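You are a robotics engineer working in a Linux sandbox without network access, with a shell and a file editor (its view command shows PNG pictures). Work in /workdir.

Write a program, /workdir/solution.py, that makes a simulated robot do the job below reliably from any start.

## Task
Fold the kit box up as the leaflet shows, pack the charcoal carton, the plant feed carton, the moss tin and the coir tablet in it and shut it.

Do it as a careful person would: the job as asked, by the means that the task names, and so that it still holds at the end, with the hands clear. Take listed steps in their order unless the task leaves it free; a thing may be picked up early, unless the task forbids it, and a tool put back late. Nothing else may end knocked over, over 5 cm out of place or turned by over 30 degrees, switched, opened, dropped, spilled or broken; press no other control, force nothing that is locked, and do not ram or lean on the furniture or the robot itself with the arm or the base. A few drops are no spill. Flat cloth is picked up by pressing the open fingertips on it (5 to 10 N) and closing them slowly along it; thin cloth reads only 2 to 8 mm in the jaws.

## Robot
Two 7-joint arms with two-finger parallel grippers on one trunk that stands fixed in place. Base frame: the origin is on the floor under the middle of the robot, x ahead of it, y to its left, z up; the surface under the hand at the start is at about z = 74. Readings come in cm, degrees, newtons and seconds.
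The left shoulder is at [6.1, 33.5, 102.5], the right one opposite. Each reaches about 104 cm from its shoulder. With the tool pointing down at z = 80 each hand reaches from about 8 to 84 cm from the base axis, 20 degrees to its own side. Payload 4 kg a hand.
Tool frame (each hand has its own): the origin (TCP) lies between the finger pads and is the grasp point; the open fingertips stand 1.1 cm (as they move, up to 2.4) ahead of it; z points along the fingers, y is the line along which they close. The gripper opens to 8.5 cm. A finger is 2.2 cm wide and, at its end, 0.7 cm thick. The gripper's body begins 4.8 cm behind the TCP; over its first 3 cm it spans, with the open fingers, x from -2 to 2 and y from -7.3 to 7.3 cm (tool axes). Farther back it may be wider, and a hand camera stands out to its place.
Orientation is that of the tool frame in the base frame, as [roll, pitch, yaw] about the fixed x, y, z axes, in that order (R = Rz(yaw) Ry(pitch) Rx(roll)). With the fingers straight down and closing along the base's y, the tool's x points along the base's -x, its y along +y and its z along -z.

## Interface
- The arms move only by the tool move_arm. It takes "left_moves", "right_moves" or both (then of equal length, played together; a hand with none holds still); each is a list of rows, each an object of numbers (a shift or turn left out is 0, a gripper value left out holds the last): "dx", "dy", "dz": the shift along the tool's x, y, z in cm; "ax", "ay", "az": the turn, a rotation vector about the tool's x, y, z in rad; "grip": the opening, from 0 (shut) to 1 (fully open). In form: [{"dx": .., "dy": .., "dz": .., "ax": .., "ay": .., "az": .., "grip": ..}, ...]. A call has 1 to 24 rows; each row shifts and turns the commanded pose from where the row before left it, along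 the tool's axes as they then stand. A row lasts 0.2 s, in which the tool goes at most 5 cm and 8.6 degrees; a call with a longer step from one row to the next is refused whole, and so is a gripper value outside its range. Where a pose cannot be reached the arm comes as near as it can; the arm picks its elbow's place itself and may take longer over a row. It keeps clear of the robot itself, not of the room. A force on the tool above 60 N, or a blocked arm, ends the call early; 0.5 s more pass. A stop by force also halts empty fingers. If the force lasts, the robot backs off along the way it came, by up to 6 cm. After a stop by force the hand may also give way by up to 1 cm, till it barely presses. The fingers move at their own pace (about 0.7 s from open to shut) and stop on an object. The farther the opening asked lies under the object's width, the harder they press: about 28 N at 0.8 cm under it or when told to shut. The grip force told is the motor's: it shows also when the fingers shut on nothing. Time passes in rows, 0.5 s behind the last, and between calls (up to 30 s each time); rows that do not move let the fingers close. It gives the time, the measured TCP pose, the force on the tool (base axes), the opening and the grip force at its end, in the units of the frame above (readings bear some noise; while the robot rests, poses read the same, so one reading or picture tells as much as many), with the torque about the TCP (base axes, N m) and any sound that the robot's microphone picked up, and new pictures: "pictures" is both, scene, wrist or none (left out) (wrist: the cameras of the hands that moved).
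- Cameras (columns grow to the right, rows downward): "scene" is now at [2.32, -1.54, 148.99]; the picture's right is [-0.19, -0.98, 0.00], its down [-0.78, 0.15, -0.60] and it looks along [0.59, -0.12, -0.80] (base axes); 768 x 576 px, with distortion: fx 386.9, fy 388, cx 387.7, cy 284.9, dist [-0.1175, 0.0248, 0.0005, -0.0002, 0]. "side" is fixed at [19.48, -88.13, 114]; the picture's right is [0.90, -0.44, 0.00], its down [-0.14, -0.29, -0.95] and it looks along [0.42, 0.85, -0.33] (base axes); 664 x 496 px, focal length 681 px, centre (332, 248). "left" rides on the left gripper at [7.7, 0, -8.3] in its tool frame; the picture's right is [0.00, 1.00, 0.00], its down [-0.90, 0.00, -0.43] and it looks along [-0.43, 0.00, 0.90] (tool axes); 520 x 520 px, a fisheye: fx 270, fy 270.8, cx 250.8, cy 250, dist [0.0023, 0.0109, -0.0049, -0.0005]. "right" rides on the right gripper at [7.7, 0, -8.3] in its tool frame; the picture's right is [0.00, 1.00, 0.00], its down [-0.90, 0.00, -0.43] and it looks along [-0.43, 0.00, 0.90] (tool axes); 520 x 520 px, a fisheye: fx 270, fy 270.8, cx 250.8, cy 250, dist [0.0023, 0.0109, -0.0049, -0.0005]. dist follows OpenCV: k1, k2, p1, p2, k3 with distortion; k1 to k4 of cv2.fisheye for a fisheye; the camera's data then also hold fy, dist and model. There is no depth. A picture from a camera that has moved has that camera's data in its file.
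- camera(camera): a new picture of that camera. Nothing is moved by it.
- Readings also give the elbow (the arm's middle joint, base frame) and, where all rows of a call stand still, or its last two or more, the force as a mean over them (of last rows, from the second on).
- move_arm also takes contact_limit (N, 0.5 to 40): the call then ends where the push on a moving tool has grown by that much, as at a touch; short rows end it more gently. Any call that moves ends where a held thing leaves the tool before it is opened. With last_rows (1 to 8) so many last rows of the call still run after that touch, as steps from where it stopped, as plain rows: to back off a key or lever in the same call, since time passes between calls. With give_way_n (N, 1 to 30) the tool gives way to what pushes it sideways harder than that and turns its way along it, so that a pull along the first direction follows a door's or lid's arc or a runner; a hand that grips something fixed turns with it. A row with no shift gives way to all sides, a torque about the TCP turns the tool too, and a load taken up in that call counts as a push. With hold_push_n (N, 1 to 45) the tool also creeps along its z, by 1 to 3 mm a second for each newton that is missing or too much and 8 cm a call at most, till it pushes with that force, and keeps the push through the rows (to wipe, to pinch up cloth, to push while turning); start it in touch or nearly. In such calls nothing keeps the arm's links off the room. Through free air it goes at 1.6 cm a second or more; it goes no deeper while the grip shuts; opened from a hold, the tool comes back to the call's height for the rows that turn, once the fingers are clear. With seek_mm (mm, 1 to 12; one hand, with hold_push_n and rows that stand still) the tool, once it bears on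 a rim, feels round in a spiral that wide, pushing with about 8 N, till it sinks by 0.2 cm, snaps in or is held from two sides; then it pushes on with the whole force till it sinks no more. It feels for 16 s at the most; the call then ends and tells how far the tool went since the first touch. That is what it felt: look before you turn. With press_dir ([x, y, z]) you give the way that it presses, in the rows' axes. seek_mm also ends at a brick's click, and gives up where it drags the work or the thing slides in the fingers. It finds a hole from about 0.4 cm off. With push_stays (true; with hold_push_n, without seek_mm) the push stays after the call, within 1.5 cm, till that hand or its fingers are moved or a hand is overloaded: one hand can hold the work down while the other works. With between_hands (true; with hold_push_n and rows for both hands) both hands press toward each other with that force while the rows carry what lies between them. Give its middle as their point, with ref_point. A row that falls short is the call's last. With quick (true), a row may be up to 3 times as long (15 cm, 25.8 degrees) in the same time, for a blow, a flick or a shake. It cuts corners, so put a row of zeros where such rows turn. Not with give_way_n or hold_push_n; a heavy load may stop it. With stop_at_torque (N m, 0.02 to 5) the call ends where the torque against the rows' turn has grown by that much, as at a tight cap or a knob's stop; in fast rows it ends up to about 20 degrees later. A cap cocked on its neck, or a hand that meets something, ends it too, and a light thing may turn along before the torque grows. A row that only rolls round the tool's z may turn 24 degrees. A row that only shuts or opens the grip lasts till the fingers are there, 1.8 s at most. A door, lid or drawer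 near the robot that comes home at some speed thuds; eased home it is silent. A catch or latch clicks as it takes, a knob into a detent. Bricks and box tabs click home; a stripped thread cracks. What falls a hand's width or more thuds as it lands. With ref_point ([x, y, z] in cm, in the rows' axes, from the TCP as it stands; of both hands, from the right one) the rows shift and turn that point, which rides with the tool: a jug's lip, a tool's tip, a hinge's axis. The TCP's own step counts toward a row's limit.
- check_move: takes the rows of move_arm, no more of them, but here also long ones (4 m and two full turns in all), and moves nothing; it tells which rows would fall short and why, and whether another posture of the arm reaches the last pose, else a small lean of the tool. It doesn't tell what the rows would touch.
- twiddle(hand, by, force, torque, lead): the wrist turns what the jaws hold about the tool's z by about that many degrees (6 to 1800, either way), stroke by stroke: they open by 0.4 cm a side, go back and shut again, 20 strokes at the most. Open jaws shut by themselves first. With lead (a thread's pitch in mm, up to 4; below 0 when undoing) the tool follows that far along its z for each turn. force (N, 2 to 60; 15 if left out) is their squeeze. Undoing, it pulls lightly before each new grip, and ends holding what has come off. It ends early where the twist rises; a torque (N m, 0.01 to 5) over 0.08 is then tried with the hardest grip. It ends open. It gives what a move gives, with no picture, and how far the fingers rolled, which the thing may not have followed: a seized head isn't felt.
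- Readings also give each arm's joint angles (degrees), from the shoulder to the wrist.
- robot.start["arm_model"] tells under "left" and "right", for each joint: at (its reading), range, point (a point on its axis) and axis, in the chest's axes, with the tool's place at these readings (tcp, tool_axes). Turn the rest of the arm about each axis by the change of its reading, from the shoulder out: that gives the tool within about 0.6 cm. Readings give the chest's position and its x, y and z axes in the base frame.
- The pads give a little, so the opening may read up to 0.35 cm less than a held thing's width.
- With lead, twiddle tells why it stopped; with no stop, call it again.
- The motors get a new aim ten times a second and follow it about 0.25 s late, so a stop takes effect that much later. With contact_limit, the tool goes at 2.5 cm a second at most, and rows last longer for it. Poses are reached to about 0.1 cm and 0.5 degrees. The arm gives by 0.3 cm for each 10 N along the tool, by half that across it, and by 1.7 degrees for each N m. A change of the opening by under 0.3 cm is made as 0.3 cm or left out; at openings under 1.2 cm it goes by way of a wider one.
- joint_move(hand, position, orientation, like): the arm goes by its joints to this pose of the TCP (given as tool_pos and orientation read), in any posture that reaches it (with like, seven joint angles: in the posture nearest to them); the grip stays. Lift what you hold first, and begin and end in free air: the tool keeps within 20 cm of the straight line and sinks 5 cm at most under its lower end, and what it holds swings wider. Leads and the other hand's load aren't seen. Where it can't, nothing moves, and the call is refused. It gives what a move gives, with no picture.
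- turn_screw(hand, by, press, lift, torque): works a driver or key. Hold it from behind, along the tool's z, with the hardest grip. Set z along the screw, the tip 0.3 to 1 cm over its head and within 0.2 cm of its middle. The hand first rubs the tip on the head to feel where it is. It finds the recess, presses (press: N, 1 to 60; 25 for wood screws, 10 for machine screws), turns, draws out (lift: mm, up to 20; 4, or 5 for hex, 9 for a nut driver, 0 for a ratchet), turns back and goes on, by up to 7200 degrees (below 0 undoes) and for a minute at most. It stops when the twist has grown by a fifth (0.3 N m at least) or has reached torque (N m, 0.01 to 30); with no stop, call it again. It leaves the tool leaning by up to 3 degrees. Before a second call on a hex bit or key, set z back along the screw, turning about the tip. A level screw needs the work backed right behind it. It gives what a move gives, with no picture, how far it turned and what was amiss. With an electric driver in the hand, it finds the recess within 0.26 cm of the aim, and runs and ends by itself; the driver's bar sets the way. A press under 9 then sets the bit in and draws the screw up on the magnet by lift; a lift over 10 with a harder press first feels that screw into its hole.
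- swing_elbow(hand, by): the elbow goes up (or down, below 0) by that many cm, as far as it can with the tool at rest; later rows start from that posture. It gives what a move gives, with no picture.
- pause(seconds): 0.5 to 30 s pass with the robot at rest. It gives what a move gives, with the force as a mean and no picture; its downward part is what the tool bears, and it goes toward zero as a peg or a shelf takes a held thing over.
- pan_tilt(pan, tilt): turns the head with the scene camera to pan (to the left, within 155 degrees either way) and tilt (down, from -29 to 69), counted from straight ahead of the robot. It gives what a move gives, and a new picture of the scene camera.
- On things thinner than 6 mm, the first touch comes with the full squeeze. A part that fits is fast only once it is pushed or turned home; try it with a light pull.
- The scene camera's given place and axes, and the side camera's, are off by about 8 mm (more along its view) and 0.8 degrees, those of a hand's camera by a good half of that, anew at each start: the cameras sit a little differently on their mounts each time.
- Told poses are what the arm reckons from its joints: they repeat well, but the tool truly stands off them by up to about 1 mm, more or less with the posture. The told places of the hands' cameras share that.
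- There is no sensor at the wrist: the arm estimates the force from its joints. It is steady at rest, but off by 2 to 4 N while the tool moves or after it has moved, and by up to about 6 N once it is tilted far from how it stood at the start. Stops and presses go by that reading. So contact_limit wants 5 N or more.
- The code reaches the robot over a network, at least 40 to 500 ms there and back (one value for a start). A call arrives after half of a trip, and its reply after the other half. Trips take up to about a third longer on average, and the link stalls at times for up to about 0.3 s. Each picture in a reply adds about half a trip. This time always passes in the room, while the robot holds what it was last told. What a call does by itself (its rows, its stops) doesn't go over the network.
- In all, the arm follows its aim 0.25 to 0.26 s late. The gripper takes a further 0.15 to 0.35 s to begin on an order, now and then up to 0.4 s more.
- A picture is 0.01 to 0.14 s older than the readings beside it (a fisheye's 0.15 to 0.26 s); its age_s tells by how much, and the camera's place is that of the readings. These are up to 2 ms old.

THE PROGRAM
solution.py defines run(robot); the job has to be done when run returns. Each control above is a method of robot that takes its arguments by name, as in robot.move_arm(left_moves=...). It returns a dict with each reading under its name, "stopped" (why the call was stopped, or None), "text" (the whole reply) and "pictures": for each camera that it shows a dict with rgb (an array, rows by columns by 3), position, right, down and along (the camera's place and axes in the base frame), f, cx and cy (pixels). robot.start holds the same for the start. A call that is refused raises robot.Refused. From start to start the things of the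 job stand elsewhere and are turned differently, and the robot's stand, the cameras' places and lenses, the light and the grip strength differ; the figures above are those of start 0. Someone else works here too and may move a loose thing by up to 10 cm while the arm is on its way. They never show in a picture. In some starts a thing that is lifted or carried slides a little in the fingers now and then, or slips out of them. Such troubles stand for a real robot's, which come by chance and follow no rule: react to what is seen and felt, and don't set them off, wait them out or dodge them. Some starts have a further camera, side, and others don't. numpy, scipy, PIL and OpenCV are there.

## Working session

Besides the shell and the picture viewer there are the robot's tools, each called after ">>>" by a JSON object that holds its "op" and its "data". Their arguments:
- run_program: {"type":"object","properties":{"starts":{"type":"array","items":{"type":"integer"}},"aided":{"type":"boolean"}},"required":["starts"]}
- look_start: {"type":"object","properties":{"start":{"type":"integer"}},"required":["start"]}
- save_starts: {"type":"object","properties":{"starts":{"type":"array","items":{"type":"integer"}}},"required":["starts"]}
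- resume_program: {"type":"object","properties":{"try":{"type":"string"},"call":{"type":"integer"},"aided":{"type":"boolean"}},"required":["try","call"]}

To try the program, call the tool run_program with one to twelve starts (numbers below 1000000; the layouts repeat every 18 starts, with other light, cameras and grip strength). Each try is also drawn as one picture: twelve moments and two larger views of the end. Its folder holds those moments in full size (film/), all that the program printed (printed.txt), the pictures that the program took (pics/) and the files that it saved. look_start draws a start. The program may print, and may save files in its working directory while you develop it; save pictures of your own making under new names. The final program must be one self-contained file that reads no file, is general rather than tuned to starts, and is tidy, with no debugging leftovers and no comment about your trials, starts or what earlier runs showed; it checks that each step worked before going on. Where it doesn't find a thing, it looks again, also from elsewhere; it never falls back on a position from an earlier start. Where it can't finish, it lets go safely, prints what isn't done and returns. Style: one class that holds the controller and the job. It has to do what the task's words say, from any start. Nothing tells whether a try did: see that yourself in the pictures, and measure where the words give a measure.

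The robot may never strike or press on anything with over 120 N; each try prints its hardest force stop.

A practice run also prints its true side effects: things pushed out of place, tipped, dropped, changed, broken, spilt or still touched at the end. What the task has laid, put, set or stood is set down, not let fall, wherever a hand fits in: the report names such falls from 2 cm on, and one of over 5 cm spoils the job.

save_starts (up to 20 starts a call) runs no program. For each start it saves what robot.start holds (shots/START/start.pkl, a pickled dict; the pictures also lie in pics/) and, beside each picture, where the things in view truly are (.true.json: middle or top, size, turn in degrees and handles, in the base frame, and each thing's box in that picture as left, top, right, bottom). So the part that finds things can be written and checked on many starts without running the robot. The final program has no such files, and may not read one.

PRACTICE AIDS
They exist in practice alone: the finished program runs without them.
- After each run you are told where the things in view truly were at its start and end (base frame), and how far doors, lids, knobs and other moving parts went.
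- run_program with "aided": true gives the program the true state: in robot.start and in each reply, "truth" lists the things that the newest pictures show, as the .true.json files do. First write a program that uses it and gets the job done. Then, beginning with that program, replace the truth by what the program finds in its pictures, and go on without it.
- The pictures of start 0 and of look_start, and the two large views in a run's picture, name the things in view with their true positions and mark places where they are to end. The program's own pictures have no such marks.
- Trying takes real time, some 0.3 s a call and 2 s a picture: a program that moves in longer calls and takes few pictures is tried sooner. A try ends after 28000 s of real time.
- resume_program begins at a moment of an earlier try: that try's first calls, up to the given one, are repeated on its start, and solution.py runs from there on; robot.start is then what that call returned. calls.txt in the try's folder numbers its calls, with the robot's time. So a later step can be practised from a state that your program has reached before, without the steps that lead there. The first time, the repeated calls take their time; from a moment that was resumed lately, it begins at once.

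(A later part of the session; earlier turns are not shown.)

View /workdir/runs/027_start27/film.png

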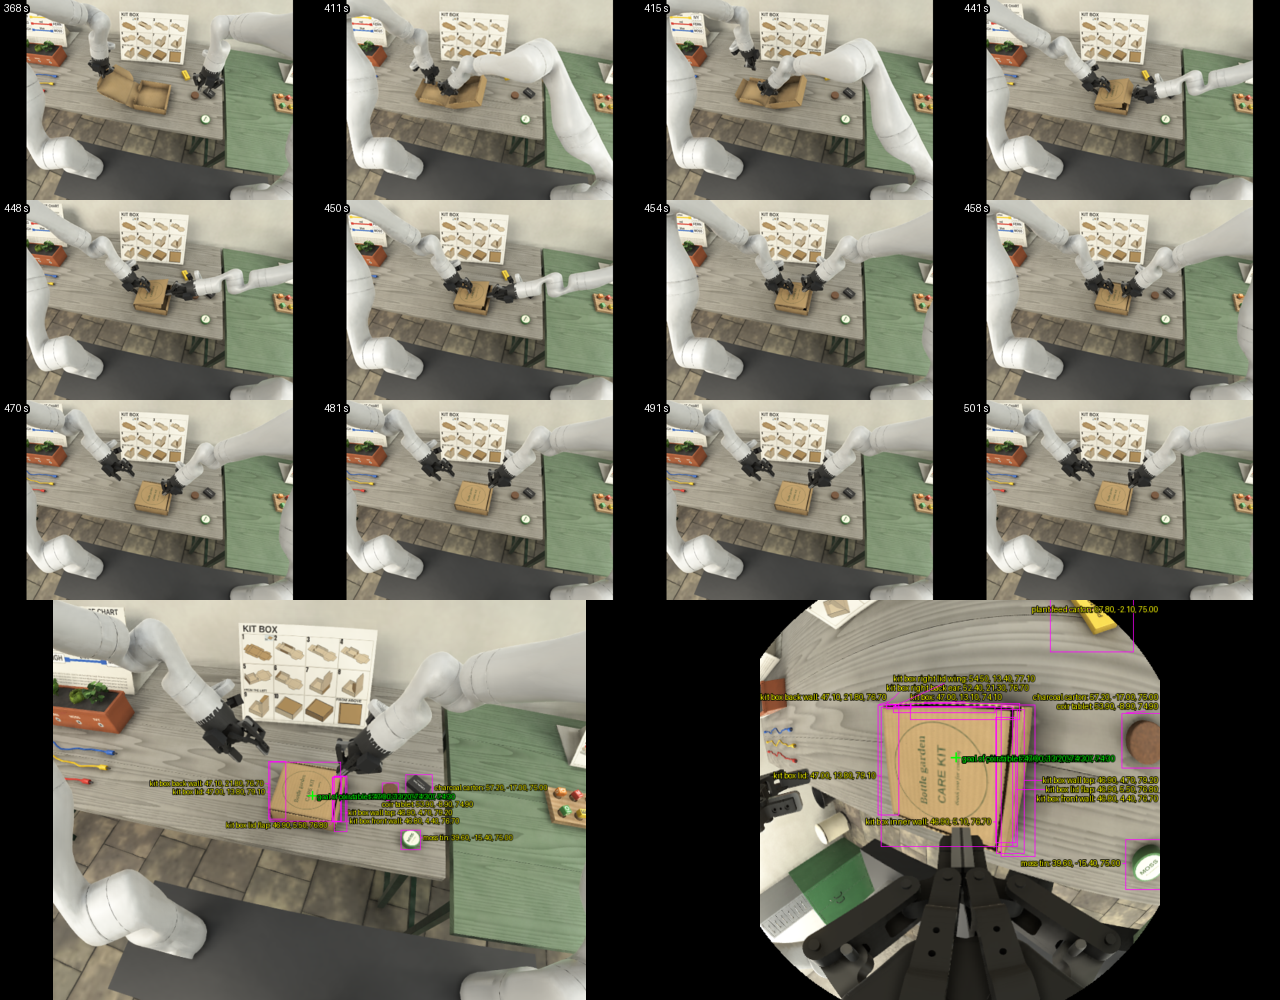

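```bash
cd /workdir && cat runs/024_start27/log.txt | cut -c1-170 | head -50; cat runs/025_start27/log.txt | cut -c1-170 | head -30; cat runs/026_start27/log.txt | cut -c1-170 | head -34
```

```text
       BW=0 FW=90 IW=86 LBE=85 LS=90 LID=-0 RBE=84 RFE=90 RS=90 WT=93 box [0.0, 0.0, 0.1] y0.0 t0
284s : Fl[2, -2, 40] R [0.01, -8.3, 8.95] w3.5 e0.05/0 Fr[0, -1, 1]
285s : Fl[2, -1, 40] R [0.04, -8.26, 1.44] w3.5 e0.16/0 Fr[-1, 0, -1]
287s pinch: Fl[2, -2, 40] R [-0.0, -8.38, 1.32] w1.0 e0.07/0 Fr[-2, 0, -2]
288s unpin: L [-0.49, -0.19, 5.47] w0.0 e1.87/1 Fl[-1, -1, 1] Fr[-1, -1, -1]
290s : L [-4.0, 15.88, 24.01] w0.0 e0.12/0 Fl[1, 0, 1] Fr[0, -1, 3]
297s L pre: L [-10.59, 30.55, 16.07] w5.0 e0.07/0 Fl[-2, 0, 4] Fr[0, -1, 1]
299s tilt: Fl[-2, 0, 4] R [-0.02, -8.83, 1.42] w1.0 e0.05/0 Fr[0, 0, -2]
       FW=90 IW=87 LLW=0 LS=90 LID=-1 LF=0 RBE=84 RFE=90 RS=90 WT=93 box [0.0, -0.7, 3.3] y0.0 t21
301s in: L [-10.59, 22.93, 12.98] w5.0 e0.02/0 Fl[-1, 0, 3] Fr[0, 0, -2]
303s pinch wing: L [-10.57, 22.87, 12.96] w0.3 e0.05/0 Fl[-1, 0, 5] Fr[-1, 0, -2]
       FW=90 IW=87 LBE=85 LLW=-0 LS=90 LID=0 LF=0 RBE=84 RFE=90 RS=90 WT=93 box [0.0, -0.6, 3.4] y0.0 t22
305s untilt: L [-10.57, 24.37, 6.43] w0.3 e0.12/0 Fl[-1, 3, 2] R [0.05, -8.26, 1.33] w1.0 e0.44/0 Fr[-1, -4, 6]
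       FW=90 IW=87 LLW=0 LS=90 LID=7 LF=0 RBE=84 RFE=90 RS=90 WT=93 box [0.0, 0.1, 0.3] y0.0 t1
309s raise: L [-10.58, 8.48, 17.05] w0.3 e0.14/0 Fl[0, 0, 0] Fr[-1, -4, 6]
       BW=87 FW=90 IW=88 LLW=-0 LS=90 LID=4 LF=0 RFE=90 RS=90 WT=93 box [0.0, 0.1, 0.2] y1.0 t0
315s lower: L [-10.55, 18.61, 13.7] w0.3 e0.10/0 Fl[-1, -1, 1] Fr[0, -2, 5]
       FW=90 IW=88 LLW=-0 LS=90 LID=-0 LF=0 RBE=87 RFE=90 RS=90 WT=93 box [0.1, 0.1, 0.1] y0.0 t0
319s wing: L [-7.09, 16.27, 15.46] w0.3 e0.10/0 Fl[-2, -1, 1] Fr[1, -2, 5]
       FW=90 IW=88 LBE=87 LLW=100 LS=90 LID=0 LF=0 RFE=90 RS=90 WT=93 box [0.1, 0.1, 0.2] y0.0 t0
326s wing back: L [-9.21, 16.64, 15.18] w0.3 e0.09/0 Fl[0, 0, 1] Fr[2, 0, 2]
       FW=90 IW=88 LLW=57 LS=90 LID=0 LF=0 RBE=87 RFE=90 RS=90 WT=93 box [0.1, 0.2, 0.2] y0.0 t0
328s wing off: L [-9.21, 23.83, 25.2] w2.5 e0.09/0 Fl[-1, 0, 1] Fr[1, 0, 1]
       FW=90 IW=88 LBE=86 LLW=56 LS=90 LF=0 RBE=85 RFE=90 RS=90 WT=93 box [0.1, 0.2, 0.1] y0.0 t0
332s : L [10.67, 25.21, 22.82] w4.0 e0.12/1 Fl[-2, 1, 0] Fr[0, -2, 5]
334s in: L [10.59, 18.5, 13.81] w4.0 e0.06/1 Fl[-1, 1, 1] Fr[1, 0, 4]
       FW=90 IW=88 LS=90 LID=-1 LF=0 RBE=85 RFE=90 RLW=0 RS=90 WT=93 box [0.1, 0.2, 0.2] y0.0 t0
336s pinch wing: L [10.62, 18.57, 13.82] w0.0 e0.07/1 Fl[-1, -1, 0] Fr[0, -2, 6]
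       FW=90 IW=88 LS=90 LID=-1 LF=0 RBE=85 RFE=90 RLW=0 RS=90 WT=93 box [0.1, 0.2, 0.2] y0.0 t0
340s wing: L [7.11, 16.21, 15.53] w0.0 e0.13/1 Fl[-4, 0, 2] Fr[-1, -2, 4]
       FW=90 IW=88 LS=90 LID=-1 LF=0 RBE=85 RFE=90 RLW=0 RS=90 WT=93 box [0.1, 0.2, 0.2] y0.0 t0
346s wing back: L [9.21, 16.53, 15.31] w0.0 e0.13/1 Fl[-3, 0, 3] Fr[0, -1, 5]
       FW=90 IW=88 LS=90 LID=-1 LF=0 RBE=85 RFE=90 RLW=0 RS=90 WT=93 box [0.0, 0.1, 0.2] y0.0 t0
349s wing off: L [9.15, 23.78, 25.24] w2.5 e0.16/1 Fl[0, 0, 2] Fr[1, -1, 4]
       BW=32 FW=90 IW=88 LBE=85 LS=90 LF=0 RBE=85 RFE=90 RS=90 WT=93 box [0.0, 0.1, 0.1] y0.0 t0
351s : L [-0.07, 26.04, 23.97] w4.0 e0.15/0 Fl[-2, -1, 1] Fr[0, 0, 6]
352s : L [-0.03, 22.05, 18.69] w4.0 e0.12/0 Fl[-1, -2, 1] Fr[0, 0, 8]
354s pinch flap: L [-0.05, 22.1, 18.74] w0.0 e0.08/0 Fl[-1, -2, 0] Fr[1, 1, 7]
       FW=90 IW=88 LLW=56 LS=90 LID=-1 LF=0 RFE=90 RLW=0 RS=90 WT=93 box [0.0, 0.1, 0.2] y0.0 t0
357s R off: Fl[-1, 0, 0] R [-0.04, -24.92, 15.09] w3.0 e0.10/0 Fr[0, -2, -2]
       BW=32 FW=89 IW=88 LBE=85 LLW=56 LID=-1 LF=0 RFE=90 RLW=0 WT=92 box [0.0, 0.1, 0.1] y0.0 t0
362s flap: L [0.05, 23.85, 13.95] w0.0 e0.19/0 Fl[3, -1, 5] Fr[-1, -2, -2]
       BW=32 FW=89 IW=88 LBE=85 LLW=56 LID=-1 LF=0 RBE=85 RLW=0 WT=92 box [0.0, 0.1, 0.1] y0.0 t0
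369s flap back: L [-0.03, 20.27, 18.79] w0.0 e0.07/0 Fl[2, 0, 3] Fr[-1, -2, -2]
       BW=32 FW=89 IW=88 LBE=85 LLW=56 LID=-1 LF=0 RBE=85 RLW=0 WT=92 box [0.0, 0.1, 0.1] y0.0 t0
371s flap off: L [0.0, 16.2, 24.97] w2.5 e0.05/0 Fl[1, 0, 2] Fr[0, -2, -2]
       FW=89 IW=88 LBE=85 LLW=56 LID=-1 LF=0 RBE=85 RFE=90 RLW=0 WT=92 box [0.0, 0.1, 0.1] y0.0 t0
       FW=90 IW=88 LBE=86 LLW=56 LS=90 LF=0 RBE=85 RFE=90 RS=90 WT=93 box [0.0, 0.0, 0.1] y0.0 t0
332s : L [10.56, 32.19, 15.37] w5.0 e0.11/0 Fl[-2, 0, 1] Fr[-1, -2, 7]
334s in: L [10.62, 22.81, 9.3] w5.0 e0.06/0 Fl[-1, 2, 2] Fr[-2, -2, 6]
336s pinch wing: L [10.63, 22.75, 9.25] w0.3 e0.06/0 Fl[-1, -2, 0] Fr[0, -2, 6]
339s wing: L [7.17, 21.29, 11.61] w0.3 e0.12/0 Fl[0, 1, 3] Fr[1, -2, 6]
       FW=90 IW=88 LLW=56 LS=90 LID=2 LF=0 RFE=90 RLW=99 RS=90 WT=93 box [-0.1, 0.0, 0.1] y0.0 t0
345s wing back: L [9.26, 21.47, 11.27] w0.3 e0.08/0 Fl[-2, -1, 2] Fr[0, -2, 5]
348s wing off: L [9.3, 31.76, 18.04] w2.5 e0.04/0 Fl[0, -1, 2] Fr[-1, -2, 6]
       FW=90 IW=88 LBE=85 LS=90 LF=0 RBE=85 RFE=90 RLW=56 RS=90 WT=93 box [0.0, 0.0, 0.1] y0.0 t0
350s : L [-0.05, 33.3, 16.16] w5.0 e0.06/0 Fl[-2, 1, 2] Fr[-1, -2, 7]
351s : L [-0.01, 28.02, 12.58] w5.0 e0.12/0 Fl[-1, 0, 1] Fr[0, -2, 5]
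354s pinch flap: L [0.01, 27.94, 12.63] w0.3 e0.03/0 Fl[0, 0, 2] Fr[-1, -1, 7]
356s R off: Fl[-1, 0, 2] R [0.06, -25.16, 14.75] w3.0 e0.35/0 Fr[0, 0, -1]
361s flap: L [-0.07, 26.84, 9.79] w0.3 e0.07/0 Fl[3, -1, 6] Fr[0, 0, -1]
       BW=28 FW=89 IW=88 LBE=85 LLW=56 LID=1 LF=120 RBE=84 RLW=56 WT=92 box [0.1, 0.0, 1.0] y0.0 t5
368s flap back: L [-0.07, 26.19, 13.33] w0.3 e0.07/0 Fl[1, -3, 1] Fr[0, 0, -1]
370s flap off: L [-0.06, 24.48, 20.5] w2.5 e0.08/0 Fl[0, -1, 1] Fr[0, 1, -1]
       BW=33 FW=89 IW=88 LFE=90 LLW=56 LID=-0 LF=70 RFE=90 RLW=56 WT=92 box [-0.2, -0.1, 0.1] y0.0 t0
373s R top: Fl[0, -1, 1] R [0.0, -7.86, 5.73] w0.0 e0.36/0 Fr[1, 0, -1]
375s hold: Fl[0, -1, 1] R [-0.03, -8.0, 5.53] w0.0 e0.64/1 Fr[3, 2, 21]
378s : L [0.02, 33.06, 9.13] w3.6 e0.08/0 Fl[-2, 0, 3] Fr[2, 0, 22]
382s push up: L [0.1, 9.22, 5.71] w3.6 e0.10/0 Fl[-3, 1, 4] Fr[1, -1, 22]
       BW=90 FW=90 IW=88 LBE=90 LFE=90 LID=3 RBE=90 RFE=90 RLW=56 WT=92 box [0.0, 0.0, 0.3] y0.0 t1
383s cup 118: L [0.21, 8.41, 5.75] w3.9 e0.35/0 Fl[-2, 6, 5] Fr[1, -2, 23]
       BW=90 FW=90 IW=87 LBE=90 LFE=90 LID=16 RBE=90 RFE=90 RLW=56 WT=92 box [0.0, -0.1, 0.4] y0.0 t2
385s cup 128: L [0.23, 7.58, 6.35] w6.0 e0.29/0 Fl[-1, 4, 2] Fr[0, -3, 23]
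       BW=90 FW=90 IW=87 LBE=90 LFE=90 LID=25 RBE=90 RFE=90 RLW=56 WT=92 box [0.0, -0.1, 0.6] y0.0 t3
387s cup 138: L [0.28, 6.72, 6.67] w7.4 e0.31/0 Fl[-3, 3, 3] Fr[0, -4, 23]
       BW=90 FW=90 IW=87 LBE=90 LFE=90 LID=28 RBE=90 RFE=90 RLW=56 WT=92 box [0.0, -0.1, 0.7] y0.0 t4
388s cup 148: L [0.23, 5.94, 6.5] w8.2 e0.27/0 Fl[-2, 2, 2] Fr[1, 0, 23]
       BW=33 FW=89 IW=88 LFE=90 LLW=56 LID=-0 LF=70 RFE=90 RLW=56 WT=92 box [0.0, 0.0, 0.1] y0.0 t0
374s : L [0.0, 38.01, 22.07] w0.0 e0.07/0 Fl[0, -1, 2] Fr[0, 1, -1]
377s : Fl[1, -2, 1] R [-0.04, 14.87, 9.35] w0.0 e0.14/0 Fr[-2, 0, -1]
380s lid down: Fl[1, -2, 1] R [-0.09, 18.36, 0.76] w0.0 e0.16/0 Fr[-1, 0, 0]
       BW=29 IW=88 LBE=84 LLW=56 LS=90 LID=-1 LF=70 RBE=84 RLW=56 RS=90 WT=92 box [0.0, 1.0, 4.2] y0.0 t28
382s hold: Fl[1, -2, 1] R [-0.16, 18.26, 0.39] w0.0 e0.54/2 Fr[-1, 1, 26]
385s : L [-12.92, 25.09, 8.13] w0.0 e0.16/0 Fl[0, -1, 1] Fr[-2, 1, 33]
388s crease: L [-5.25, 24.95, 1.51] w0.0 e0.09/0 Fl[-3, -2, 5] Fr[-2, 1, 33]
395s finger 159: L [-5.22, 24.95, 1.49] w0.0 e0.07/0 Fl[-2, -2, 4] Fr[-2, 1, 33]
       BW=30 IW=88 LBE=84 LLW=156 LS=90 LID=0 LF=70 RBE=84 RLW=56 RS=90 box [0.0, 1.2, 4.4] y0.0 t30
398s back: L [-10.36, 24.97, 7.98] w0.0 e0.04/0 Fl[-1, -1, 1] Fr[-2, 1, 33]
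       BW=30 IW=88 LBE=84 LLW=92 LS=90 LID=0 LF=70 RBE=84 RLW=56 RS=90 box [0.0, 1.2, 4.4] y0.0 t30
401s : L [12.86, 24.94, 8.0] w0.0 e0.13/0 Fl[0, -1, 0] Fr[-2, 1, 33]
404s crease: L [5.39, 24.98, 1.66] w0.0 e0.27/0 Fl[3, -2, 6] Fr[-2, 1, 32]
405s over 160 155: L [5.2, 24.97, 1.23] w0.0 e0.19/0 Fl[3, -1, 5] Fr[-2, 1, 33]
412s finger 163: L [5.18, 24.97, 1.19] w0.0 e0.14/0 Fl[3, 0, 5] Fr[-2, 1, 33]
       BW=30 IW=88 LBE=84 LLW=92 LS=90 LID=0 LF=70 RBE=84 RLW=162 RS=90 box [0.0, 1.2, 4.4] y0.0 t30
415s back: L [10.4, 25.05, 7.96] w0.0 e0.06/0 Fl[0, -2, 1] Fr[-2, 1, 33]
       BW=30 IW=88 LBE=84 LLW=92 LS=90 LID=0 LF=70 RBE=84 RLW=96 RS=90 box [0.0, 1.2, 4.4] y0.0 t30
423s : L [0.05, 35.38, 8.04] w0.0 e0.07/0 Fl[0, -1, 2] Fr[-2, 1, 33]
426s crease: L [-0.02, 27.3, 0.77] w0.0 e0.12/0 Fl[0, 0, 4] Fr[-2, 1, 33]
433s finger 172: L [-0.02, 27.31, 0.77] w0.0 e0.11/0 Fl[1, -2, 4] Fr[-2, 1, 33]
       BW=30 IW=88 LBE=84 LLW=92 LS=90 LID=0 LF=170 RBE=84 RLW=96 RS=90 box [0.0, 1.2, 4.4] y0.0 t30
437s back: L [0.04, 32.67, 7.96] w0.0 e0.11/0 Fl[0, -2, 0] Fr[-2, 1, 33]
       BW=30 IW=88 LBE=84 LLW=92 LS=90 LID=0 LF=101 RBE=84 RLW=96 RS=90 box [0.0, 1.2, 4.4] y0.0 t30
438s : L [0.02, 39.94, 21.91] w0.0 e0.11/0 Fl[0, -2, 0] Fr[-1, 2, 32]
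442s lid up: Fl[0, -2, 1] R [-0.42, 4.38, 11.29] w0.0 e3.13/2 Fr[-2, -1, -2]
       BW=29 FW=89 IW=88 LBE=84 LS=90 LID=-0 RBE=84 RFE=90 RS=90 WT=92 box [-0.2, -0.7, 0.1] y0.0 t0
445s R top: Fl[-1, -1, 1] R [-0.0, -7.74, 6.18] w0.0 e0.07/0 Fr[-2, 0, -1]
446s hold: Fl[0, -1, 1] R [-0.08, -7.93, 5.6] w0.0 e0.60/1 Fr[2, 2, 21]
455s : L [0.05, 33.44, 8.31] w3.6 e0.11/0 Fl[-1, -1, 2] Fr[1, 2, 23]
459s push up: L [-0.07, 9.17, 5.72] w3.6 e0.09/0 Fl[-3, 2, 4] Fr[1, 1, 23]
       BW=90 FW=90 IW=88 LBE=90 LLW=92 LID=3 RBE=90 RFE=90 RLW=96 WT=92 box [-0.1, -0.1, 0.3] y0.0 t1
460s cup 118: L [-0.08, 8.29, 5.71] w4.2 e0.18/0 Fl[-1, 7, 4] Fr[0, 0, 24]
```

```bash
cd /workdir && cat tmp/t2.py; echo ------; cat tmp/t6.py; ls runs/029_start26; cat runs/029_start26/log.txt | cut -c1-200; nproc
```

```text
exec(open('/workdir/tmp/voff.py').read())
for s in (33,34,29,26):
    L=[loadlook(f) for f in sorted(glob.glob(f'runs/029_start{s}/look_*.pkl'))]
    j=KitPacker(FR(L[0])); t=truth_of(L[0]); vs=sum((views_of(j,r) for r in L[:3]),[])
    j.box.update({k:t[k]+0.5 for k in POSE})
    f,sup=j.fit(vs,j.box_slabs,j.box,POSE,'card',(2,1.5,1,0.6,0.4,0.4,.4),calibrate=True)
    e=lambda b,t:np.round([b[k]-t[k] for k in ('x','y','yaw')],2)
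    print(s,e(f,t),sup.tolist(),{k:np.round(v,2).tolist() for k,v in j.mount.items()})
    for v in vs: print('  ',v['name'],e(j.fit([v],j.box_slabs,f,POSE,'card',(.6,.4,.4))[0],f),end='')
    print()
    for r in L[3:]:
        t=truth_of(r); w=views_of(j,r); g={**j.box,**{k:t[k] for k in POSE}}
        g2=j.fit(w,j.box_slabs,g,POSE,'card',(1,.6,.4,.4))[0]
        print('   later',e(g2,t),[(v['name'],e(j.fit([v],j.box_slabs,g,POSE,'card',(1,.6,.4,.4))[0],g2).tolist()) for v in w])
    if s==29:
        j.box=g2; S=24
        us,vv=np.meshgrid(np.arange(-16,16,1/S),np.arange(-23,37,1/S),indexing='ij')
        P=np.stack([us,vv,0*us+0.27],-1)@j.axes().T+[g2['x'],g2['y'],74]
        im=np.zeros(us.shape+(3,))
        for v in w:
            if v['name']!='scene':
                a=j.sample(v['colour'],j.project(v,P)); m=(vv>3) if v['name']=='left' else (vv<=3); im[m]=a[m]
        im=np.clip(im,0,255).astype(np.uint8)
        for n,p in PANELS.items():
            for (u,v_) in RIMS[n][0][:,:2]: cv2.circle(im,(int(round((v_+23)*S)),int(round((u+16)*S))),1,(255,0,0),-1)
        Image.fromarray(im).save('tmp/v.png')
------
exec(open('/workdir/tmp/voff.py').read())
ims=[]
def go(tag,j,vs,t):
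    t0=time.time(); j.map_table(vs); s=f'{tag} edge {j.edge}'
    for n in THINGS:
        f=j.find_thing(vs,n,j.top)
        s+=' | None' if f is None else f" | {f['x']-t[n][0]:+.1f} {f['y']-t[n][1]:+.1f} {0 if n in ROUND else (f['yaw']-t[n][3]+90)%180-90:+.0f} s{f['sure']:.2f}"
    print(s,round(time.time()-t0,1))
    m=np.nan_to_num(j.median_of(np.array([j.from_above(v,'colour') for v in vs]))).clip(0,255).astype(np.uint8)
    m[~j.free,0]=np.minimum(255,m[~j.free,0].astype(int)+70); m[~j.top]//=2
    ims.append(m[::-1,::-1])
for i in range(18):
    r=shot(i); j=KitPacker(FR(r)); vs=views_of(j,r); t=truth_of(r); j.box.update({k:t[k] for k in POSE})
    j.box,sup=j.fit(vs,j.box_slabs,j.box,{'x':.05,'y':.05,'yaw':.3},'card',(2,1.5,1,0.6,0.4,0.4),calibrate=True)
    go(i,j,vs,t)
for s in (33,34,29,26):
    L=[loadlook(f) for f in sorted(glob.glob(f'runs/029_start{s}/look_*.pkl'))]
    j=KitPacker(FR(L[0])); t=truth_of(L[0]); vs=sum((views_of(j,r) for r in L[:3]),[])
    j.box.update({k:t[k] for k in POSE})
    j.box,sup=j.fit(vs,j.box_slabs,j.box,POSE,'card',(2,1.5,1,0.6,0.4,0.4,.4),calibrate=True)
    go(s,j,vs,t)
sheet(ims,5)
calls.txt
film
film.png
log.txt
look_0000.pkl
look_0002.pkl
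look_0004.pkl
look_0010.pkl
look_0016.pkl
pics
printed.txt
solution.py
#1 3s run:575<<module>:74 L[-2.39,19.46,19.58] w0.0 e0.05 j6=76 Fl[0,0,2] R[11.41,-25.53,19.47] w0.0 e0.12 j6=75 Fr[-1,2,2]
      true (57.30,3.00,-24.0) 
#2 4s photograph:291<run:576 L[-2.39,19.44,19.59] w0.0 e0.06 j6=76 Fl[-1,0,0] R[11.39,-25.53,19.51] w0.0 e0.09 j6=75 Fr[-1,2,1]
      true (57.30,3.00,-24.0) 
#3 8s run:575<<module>:74 L[-5.4,11.45,19.55] w0.0 e0.13 j6=72 Fl[-2,0,0] R[3.46,-22.51,19.61] w0.0 e0.04 j6=66 Fr[0,0,1]
      true (57.30,3.00,-24.0) 
#4 8s photograph:291<run:576 L[-5.4,11.51,19.53] w0.0 e0.10 j6=72 Fl[-3,0,1] R[3.46,-22.51,19.59] w0.0 e0.03 j6=66 Fr[0,0,1]
      true (57.30,3.00,-24.0) 
#5 10s M:586<run:587 L[-10.72,10.91,8.17] w0.0 e0.12 j6=56 Fl[0,2,1] R[10.89,-11.04,8.3] w0.0 e0.09 j6=34 Fr[-1,0,1]
      true (57.30,3.00,-24.0) 
#6 12s M:586<run:587 L[-10.8,11.05,0.28] w0.0 e0.50 j6=46 Fl[-2,2,12] R[10.74,-10.92,0.39] w0.0 e0.50 j6=24 Fr[-2,-3,11]
      true (57.30,3.00,-24.0) 
#7 16s M:586<run:588 L[-10.3,10.99,0.3] w0.0 e0.70 j6=32 Fl[3,0,12] R[10.84,-11.13,0.38] w0.0 e0.50 j6=55 Fr[-4,-5,8]
      true (59.00,6.90,-5.0) 
#8 17s M:586<run:588 L[-10.8,11.02,4.22] w0.0 e0.05 j6=39 Fl[-1,2,0] R[10.72,-10.95,4.32] w0.0 e0.09 j6=58 Fr[-2,0,0]
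      true (58.90,6.90,-5.0) 
#9 19s run:589<<module>:74 L[-5.98,16.09,19.59] w0.0 e0.10 j6=68 Fl[0,0,2] R[-6.05,-14.05,19.58] w0.0 e0.08 j6=73 Fr[-1,0,0]
      true (58.90,6.90,-5.0) 
#10 20s photograph:291<run:590 L[-6.0,16.07,19.54] w0.0 e0.09 j6=67 Fl[0,0,2] R[-6.03,-14.02,19.54] w0.0 e0.06 j6=73 Fr[-1,0,0]
      true (58.90,6.90,-5.0) 
wanted [59.3  8.   0. ]
#11 23s M:586<run:587 L[-10.78,11.06,8.11] w0.0 e0.10 j6=47 Fl[-1,0,2] R[10.81,-11.0,8.23] w0.0 e0.07 j6=56 Fr[-1,-1,1]
      true (58.90,6.90,-5.0) 
#12 24s M:586<run:587 L[-10.83,10.89,0.28] w0.0 e0.50 j6=36 Fl[-2,0,15] R[10.78,-10.88,0.4] w0.0 e0.51 j6=48 Fr[-4,-2,8]
      true (58.90,7.00,-5.0) 
#13 28s M:586<run:588 L[-10.61,10.73,0.31] w0.0 e0.62 j6=33 Fl[3,-1,7] R[10.91,-11.11,0.41] w0.0 e0.53 j6=54 Fr[-2,-4,7]
      true (58.20,12.00,-1.0) 
#14 30s M:586<run:588 L[-10.78,10.97,4.35] w0.0 e0.17 j6=39 Fl[1,0,1] R[10.71,-10.93,4.42] w0.0 e0.16 j6=58 Fr[-2,-1,0]
      true (58.10,12.00,-1.0) 
#15 32s run:589<<module>:74 L[-5.99,15.97,19.75] w0.0 e0.17 j6=66 Fl[-1,1,0] R[-6.03,-13.99,19.59] w0.0 e0.03 j6=74 Fr[-1,0,1]
      true (58.10,12.00,-1.0) 
#16 34s photograph:291<run:590 L[-5.99,15.97,19.74] w0.0 e0.16 j6=66 Fl[-2,1,0] R[-6.03,-14.1,19.75] w0.0 e0.20 j6=74 Fr[-1,0,0]
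      true (58.10,12.00,-1.0) 
wanted [57.9 12.9  0. ]
2
```

```bash
cd /workdir && python3 tmp/t6.py 2>&1 | tail -5
```

```text
17 edge 36.25 | +0.1 +0.0 +1 s0.85 | +0.2 +0.0 +1 s0.93 | +0.2 -0.0 +0 s0.69 | +0.4 +0.0 +0 s0.69 0.6
33 edge 31.25 | -0.2 +0.1 -0 s0.99 | -0.2 +0.0 +0 s0.98 | -0.0 -0.0 +0 s0.82 | -0.2 +0.0 +0 s0.98 1.5
34 edge 36.25 | +0.1 +0.0 +0 s0.99 | +0.1 -0.0 -0 s0.97 | +0.1 -0.1 +0 s0.66 | +0.1 -0.0 +0 s0.98 1.5
29 edge 36.25 | +0.0 +0.1 -0 s0.86 | +0.0 +0.1 +0 s0.99 | +0.1 -0.1 +0 s0.76 | +0.1 +0.1 +0 s0.92 1.5
26 edge 41.25 | +0.0 -0.0 -0 s0.89 | +0.1 -0.0 -0 s0.98 | +0.3 -0.1 +0 s0.68 | +0.2 +0.1 +0 s0.98 1.6
```

View /workdir/tmp/v.png

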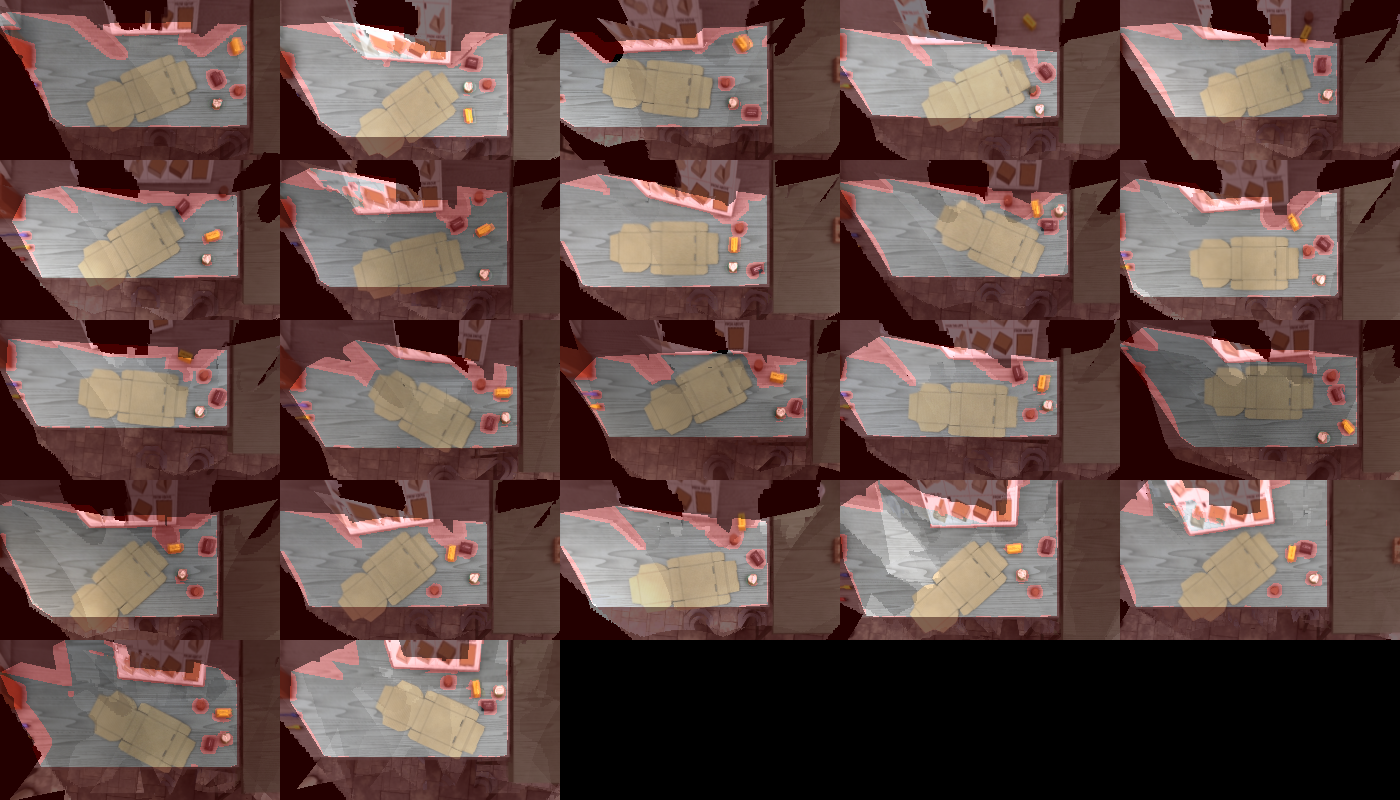

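```bash
cd /workdir && for s in 9 17 45; do echo == $s; head -1 runs/021_start$s/log.txt; grep -n -B3 -A3 "STOP" runs/021_start$s/log.txt | grep -v "left the tool" | cut -c1-330 | grep -B3 -A3 "STOP" | head -24; done
```

```text
== 9
PARAM 156 2.6
108-       BW=0 FW=85 IW=6 LBE=85 LFE=89 LS=86 RBE=85 RFE=89 RS=86 WT=7 box [0.0, 0.0, 0.1] y0.0 t0
109-214s release: Fl[2, -2, 41] R [-1.04, -20.57, 6.68] w5.0 e0.14/0 Fr[-1, -3, 2]
110-       BW=0 FW=44 IW=1 LBE=85 LFE=84 LS=86 RBE=85 RFE=85 RS=86 WT=1 box [0.0, 0.0, 0.1] y0.0 t0
111:215s B up: Fl[-3, 2, 5] R [-0.92, -18.15, 4.72] w5.5 e7.80/0 Fr[-1, -3, 1] STOP stopped in row 3 (right hand): the force on the tool passed its limit at 60 N (the readings are from after the stop); the commanded pose is now the measured one | stops so far: 1, the hardest at 60 N
112-       BW=0 FW=44 IW=1 LBE=85 LFE=84 LS=86 RBE=85 RFE=85 RS=86 WT=1 box [-0.1, 0.2, 0.1] y0.0 t0
113-218s B over: Fl[-2, 2, 5] R [-0.94, -6.67, 4.21] w5.6 e0.30/0 Fr[0, -2, 6] | stops so far: 1, the hardest at 60 N
114-       BW=0 FW=90 IW=12 LBE=85 LFE=92 LS=87 RBE=84 RFE=92 RS=86 WT=62 box [0.0, 1.2, 0.1] y1.0 t0
== 17
PARAM 155 2.3
6-18s pre: L [11.76, 3.96, 1.25] w5.0 e0.06/0 Fl[0, 0, 1] Fr[1, 1, 40]
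7-20s low: L [11.51, 3.93, 0.21] w5.0 e0.25/0 Fl[0, 1, 4] Fr[1, 1, 39]
8-21s edge: L [10.57, 3.97, 0.2] w5.2 e0.56/1 Fl[9, 0, 1] Fr[1, 1, 39]
9:23s edge: L [10.41, 4.13, 0.15] w5.0 e0.82/1 Fl[-1, 1, 0] Fr[-1, -1, 4] STOP stopped in row 3 (right hand): the force on the tool passed its limit at 60 N (the readings are from after the stop); the commanded pose is now the measured one | stops so far: 1, the hardest at 60 N
10-24s edge: L [9.41, 4.1, 0.22] w5.1 e0.49/1 Fl[6, 2, 0] Fr[-3, -1, 5] | stops so far: 1, the hardest at 60 N
11-27s crack: L [7.79, 3.95, 2.11] w5.0 e0.04/0 Fl[1, 0, -1] Fr[-3, 0, 6] | stops so far: 1, the hardest at 60 N
12-       BW=0 FW=0 IW=0 LFE=0 LS=0 RBE=0 RFE=0 RLW=0 RS=1 WT=0 box [-2.0, -0.2, 0.1] y11.0 t0
== 45
PARAM 148 2.2
```

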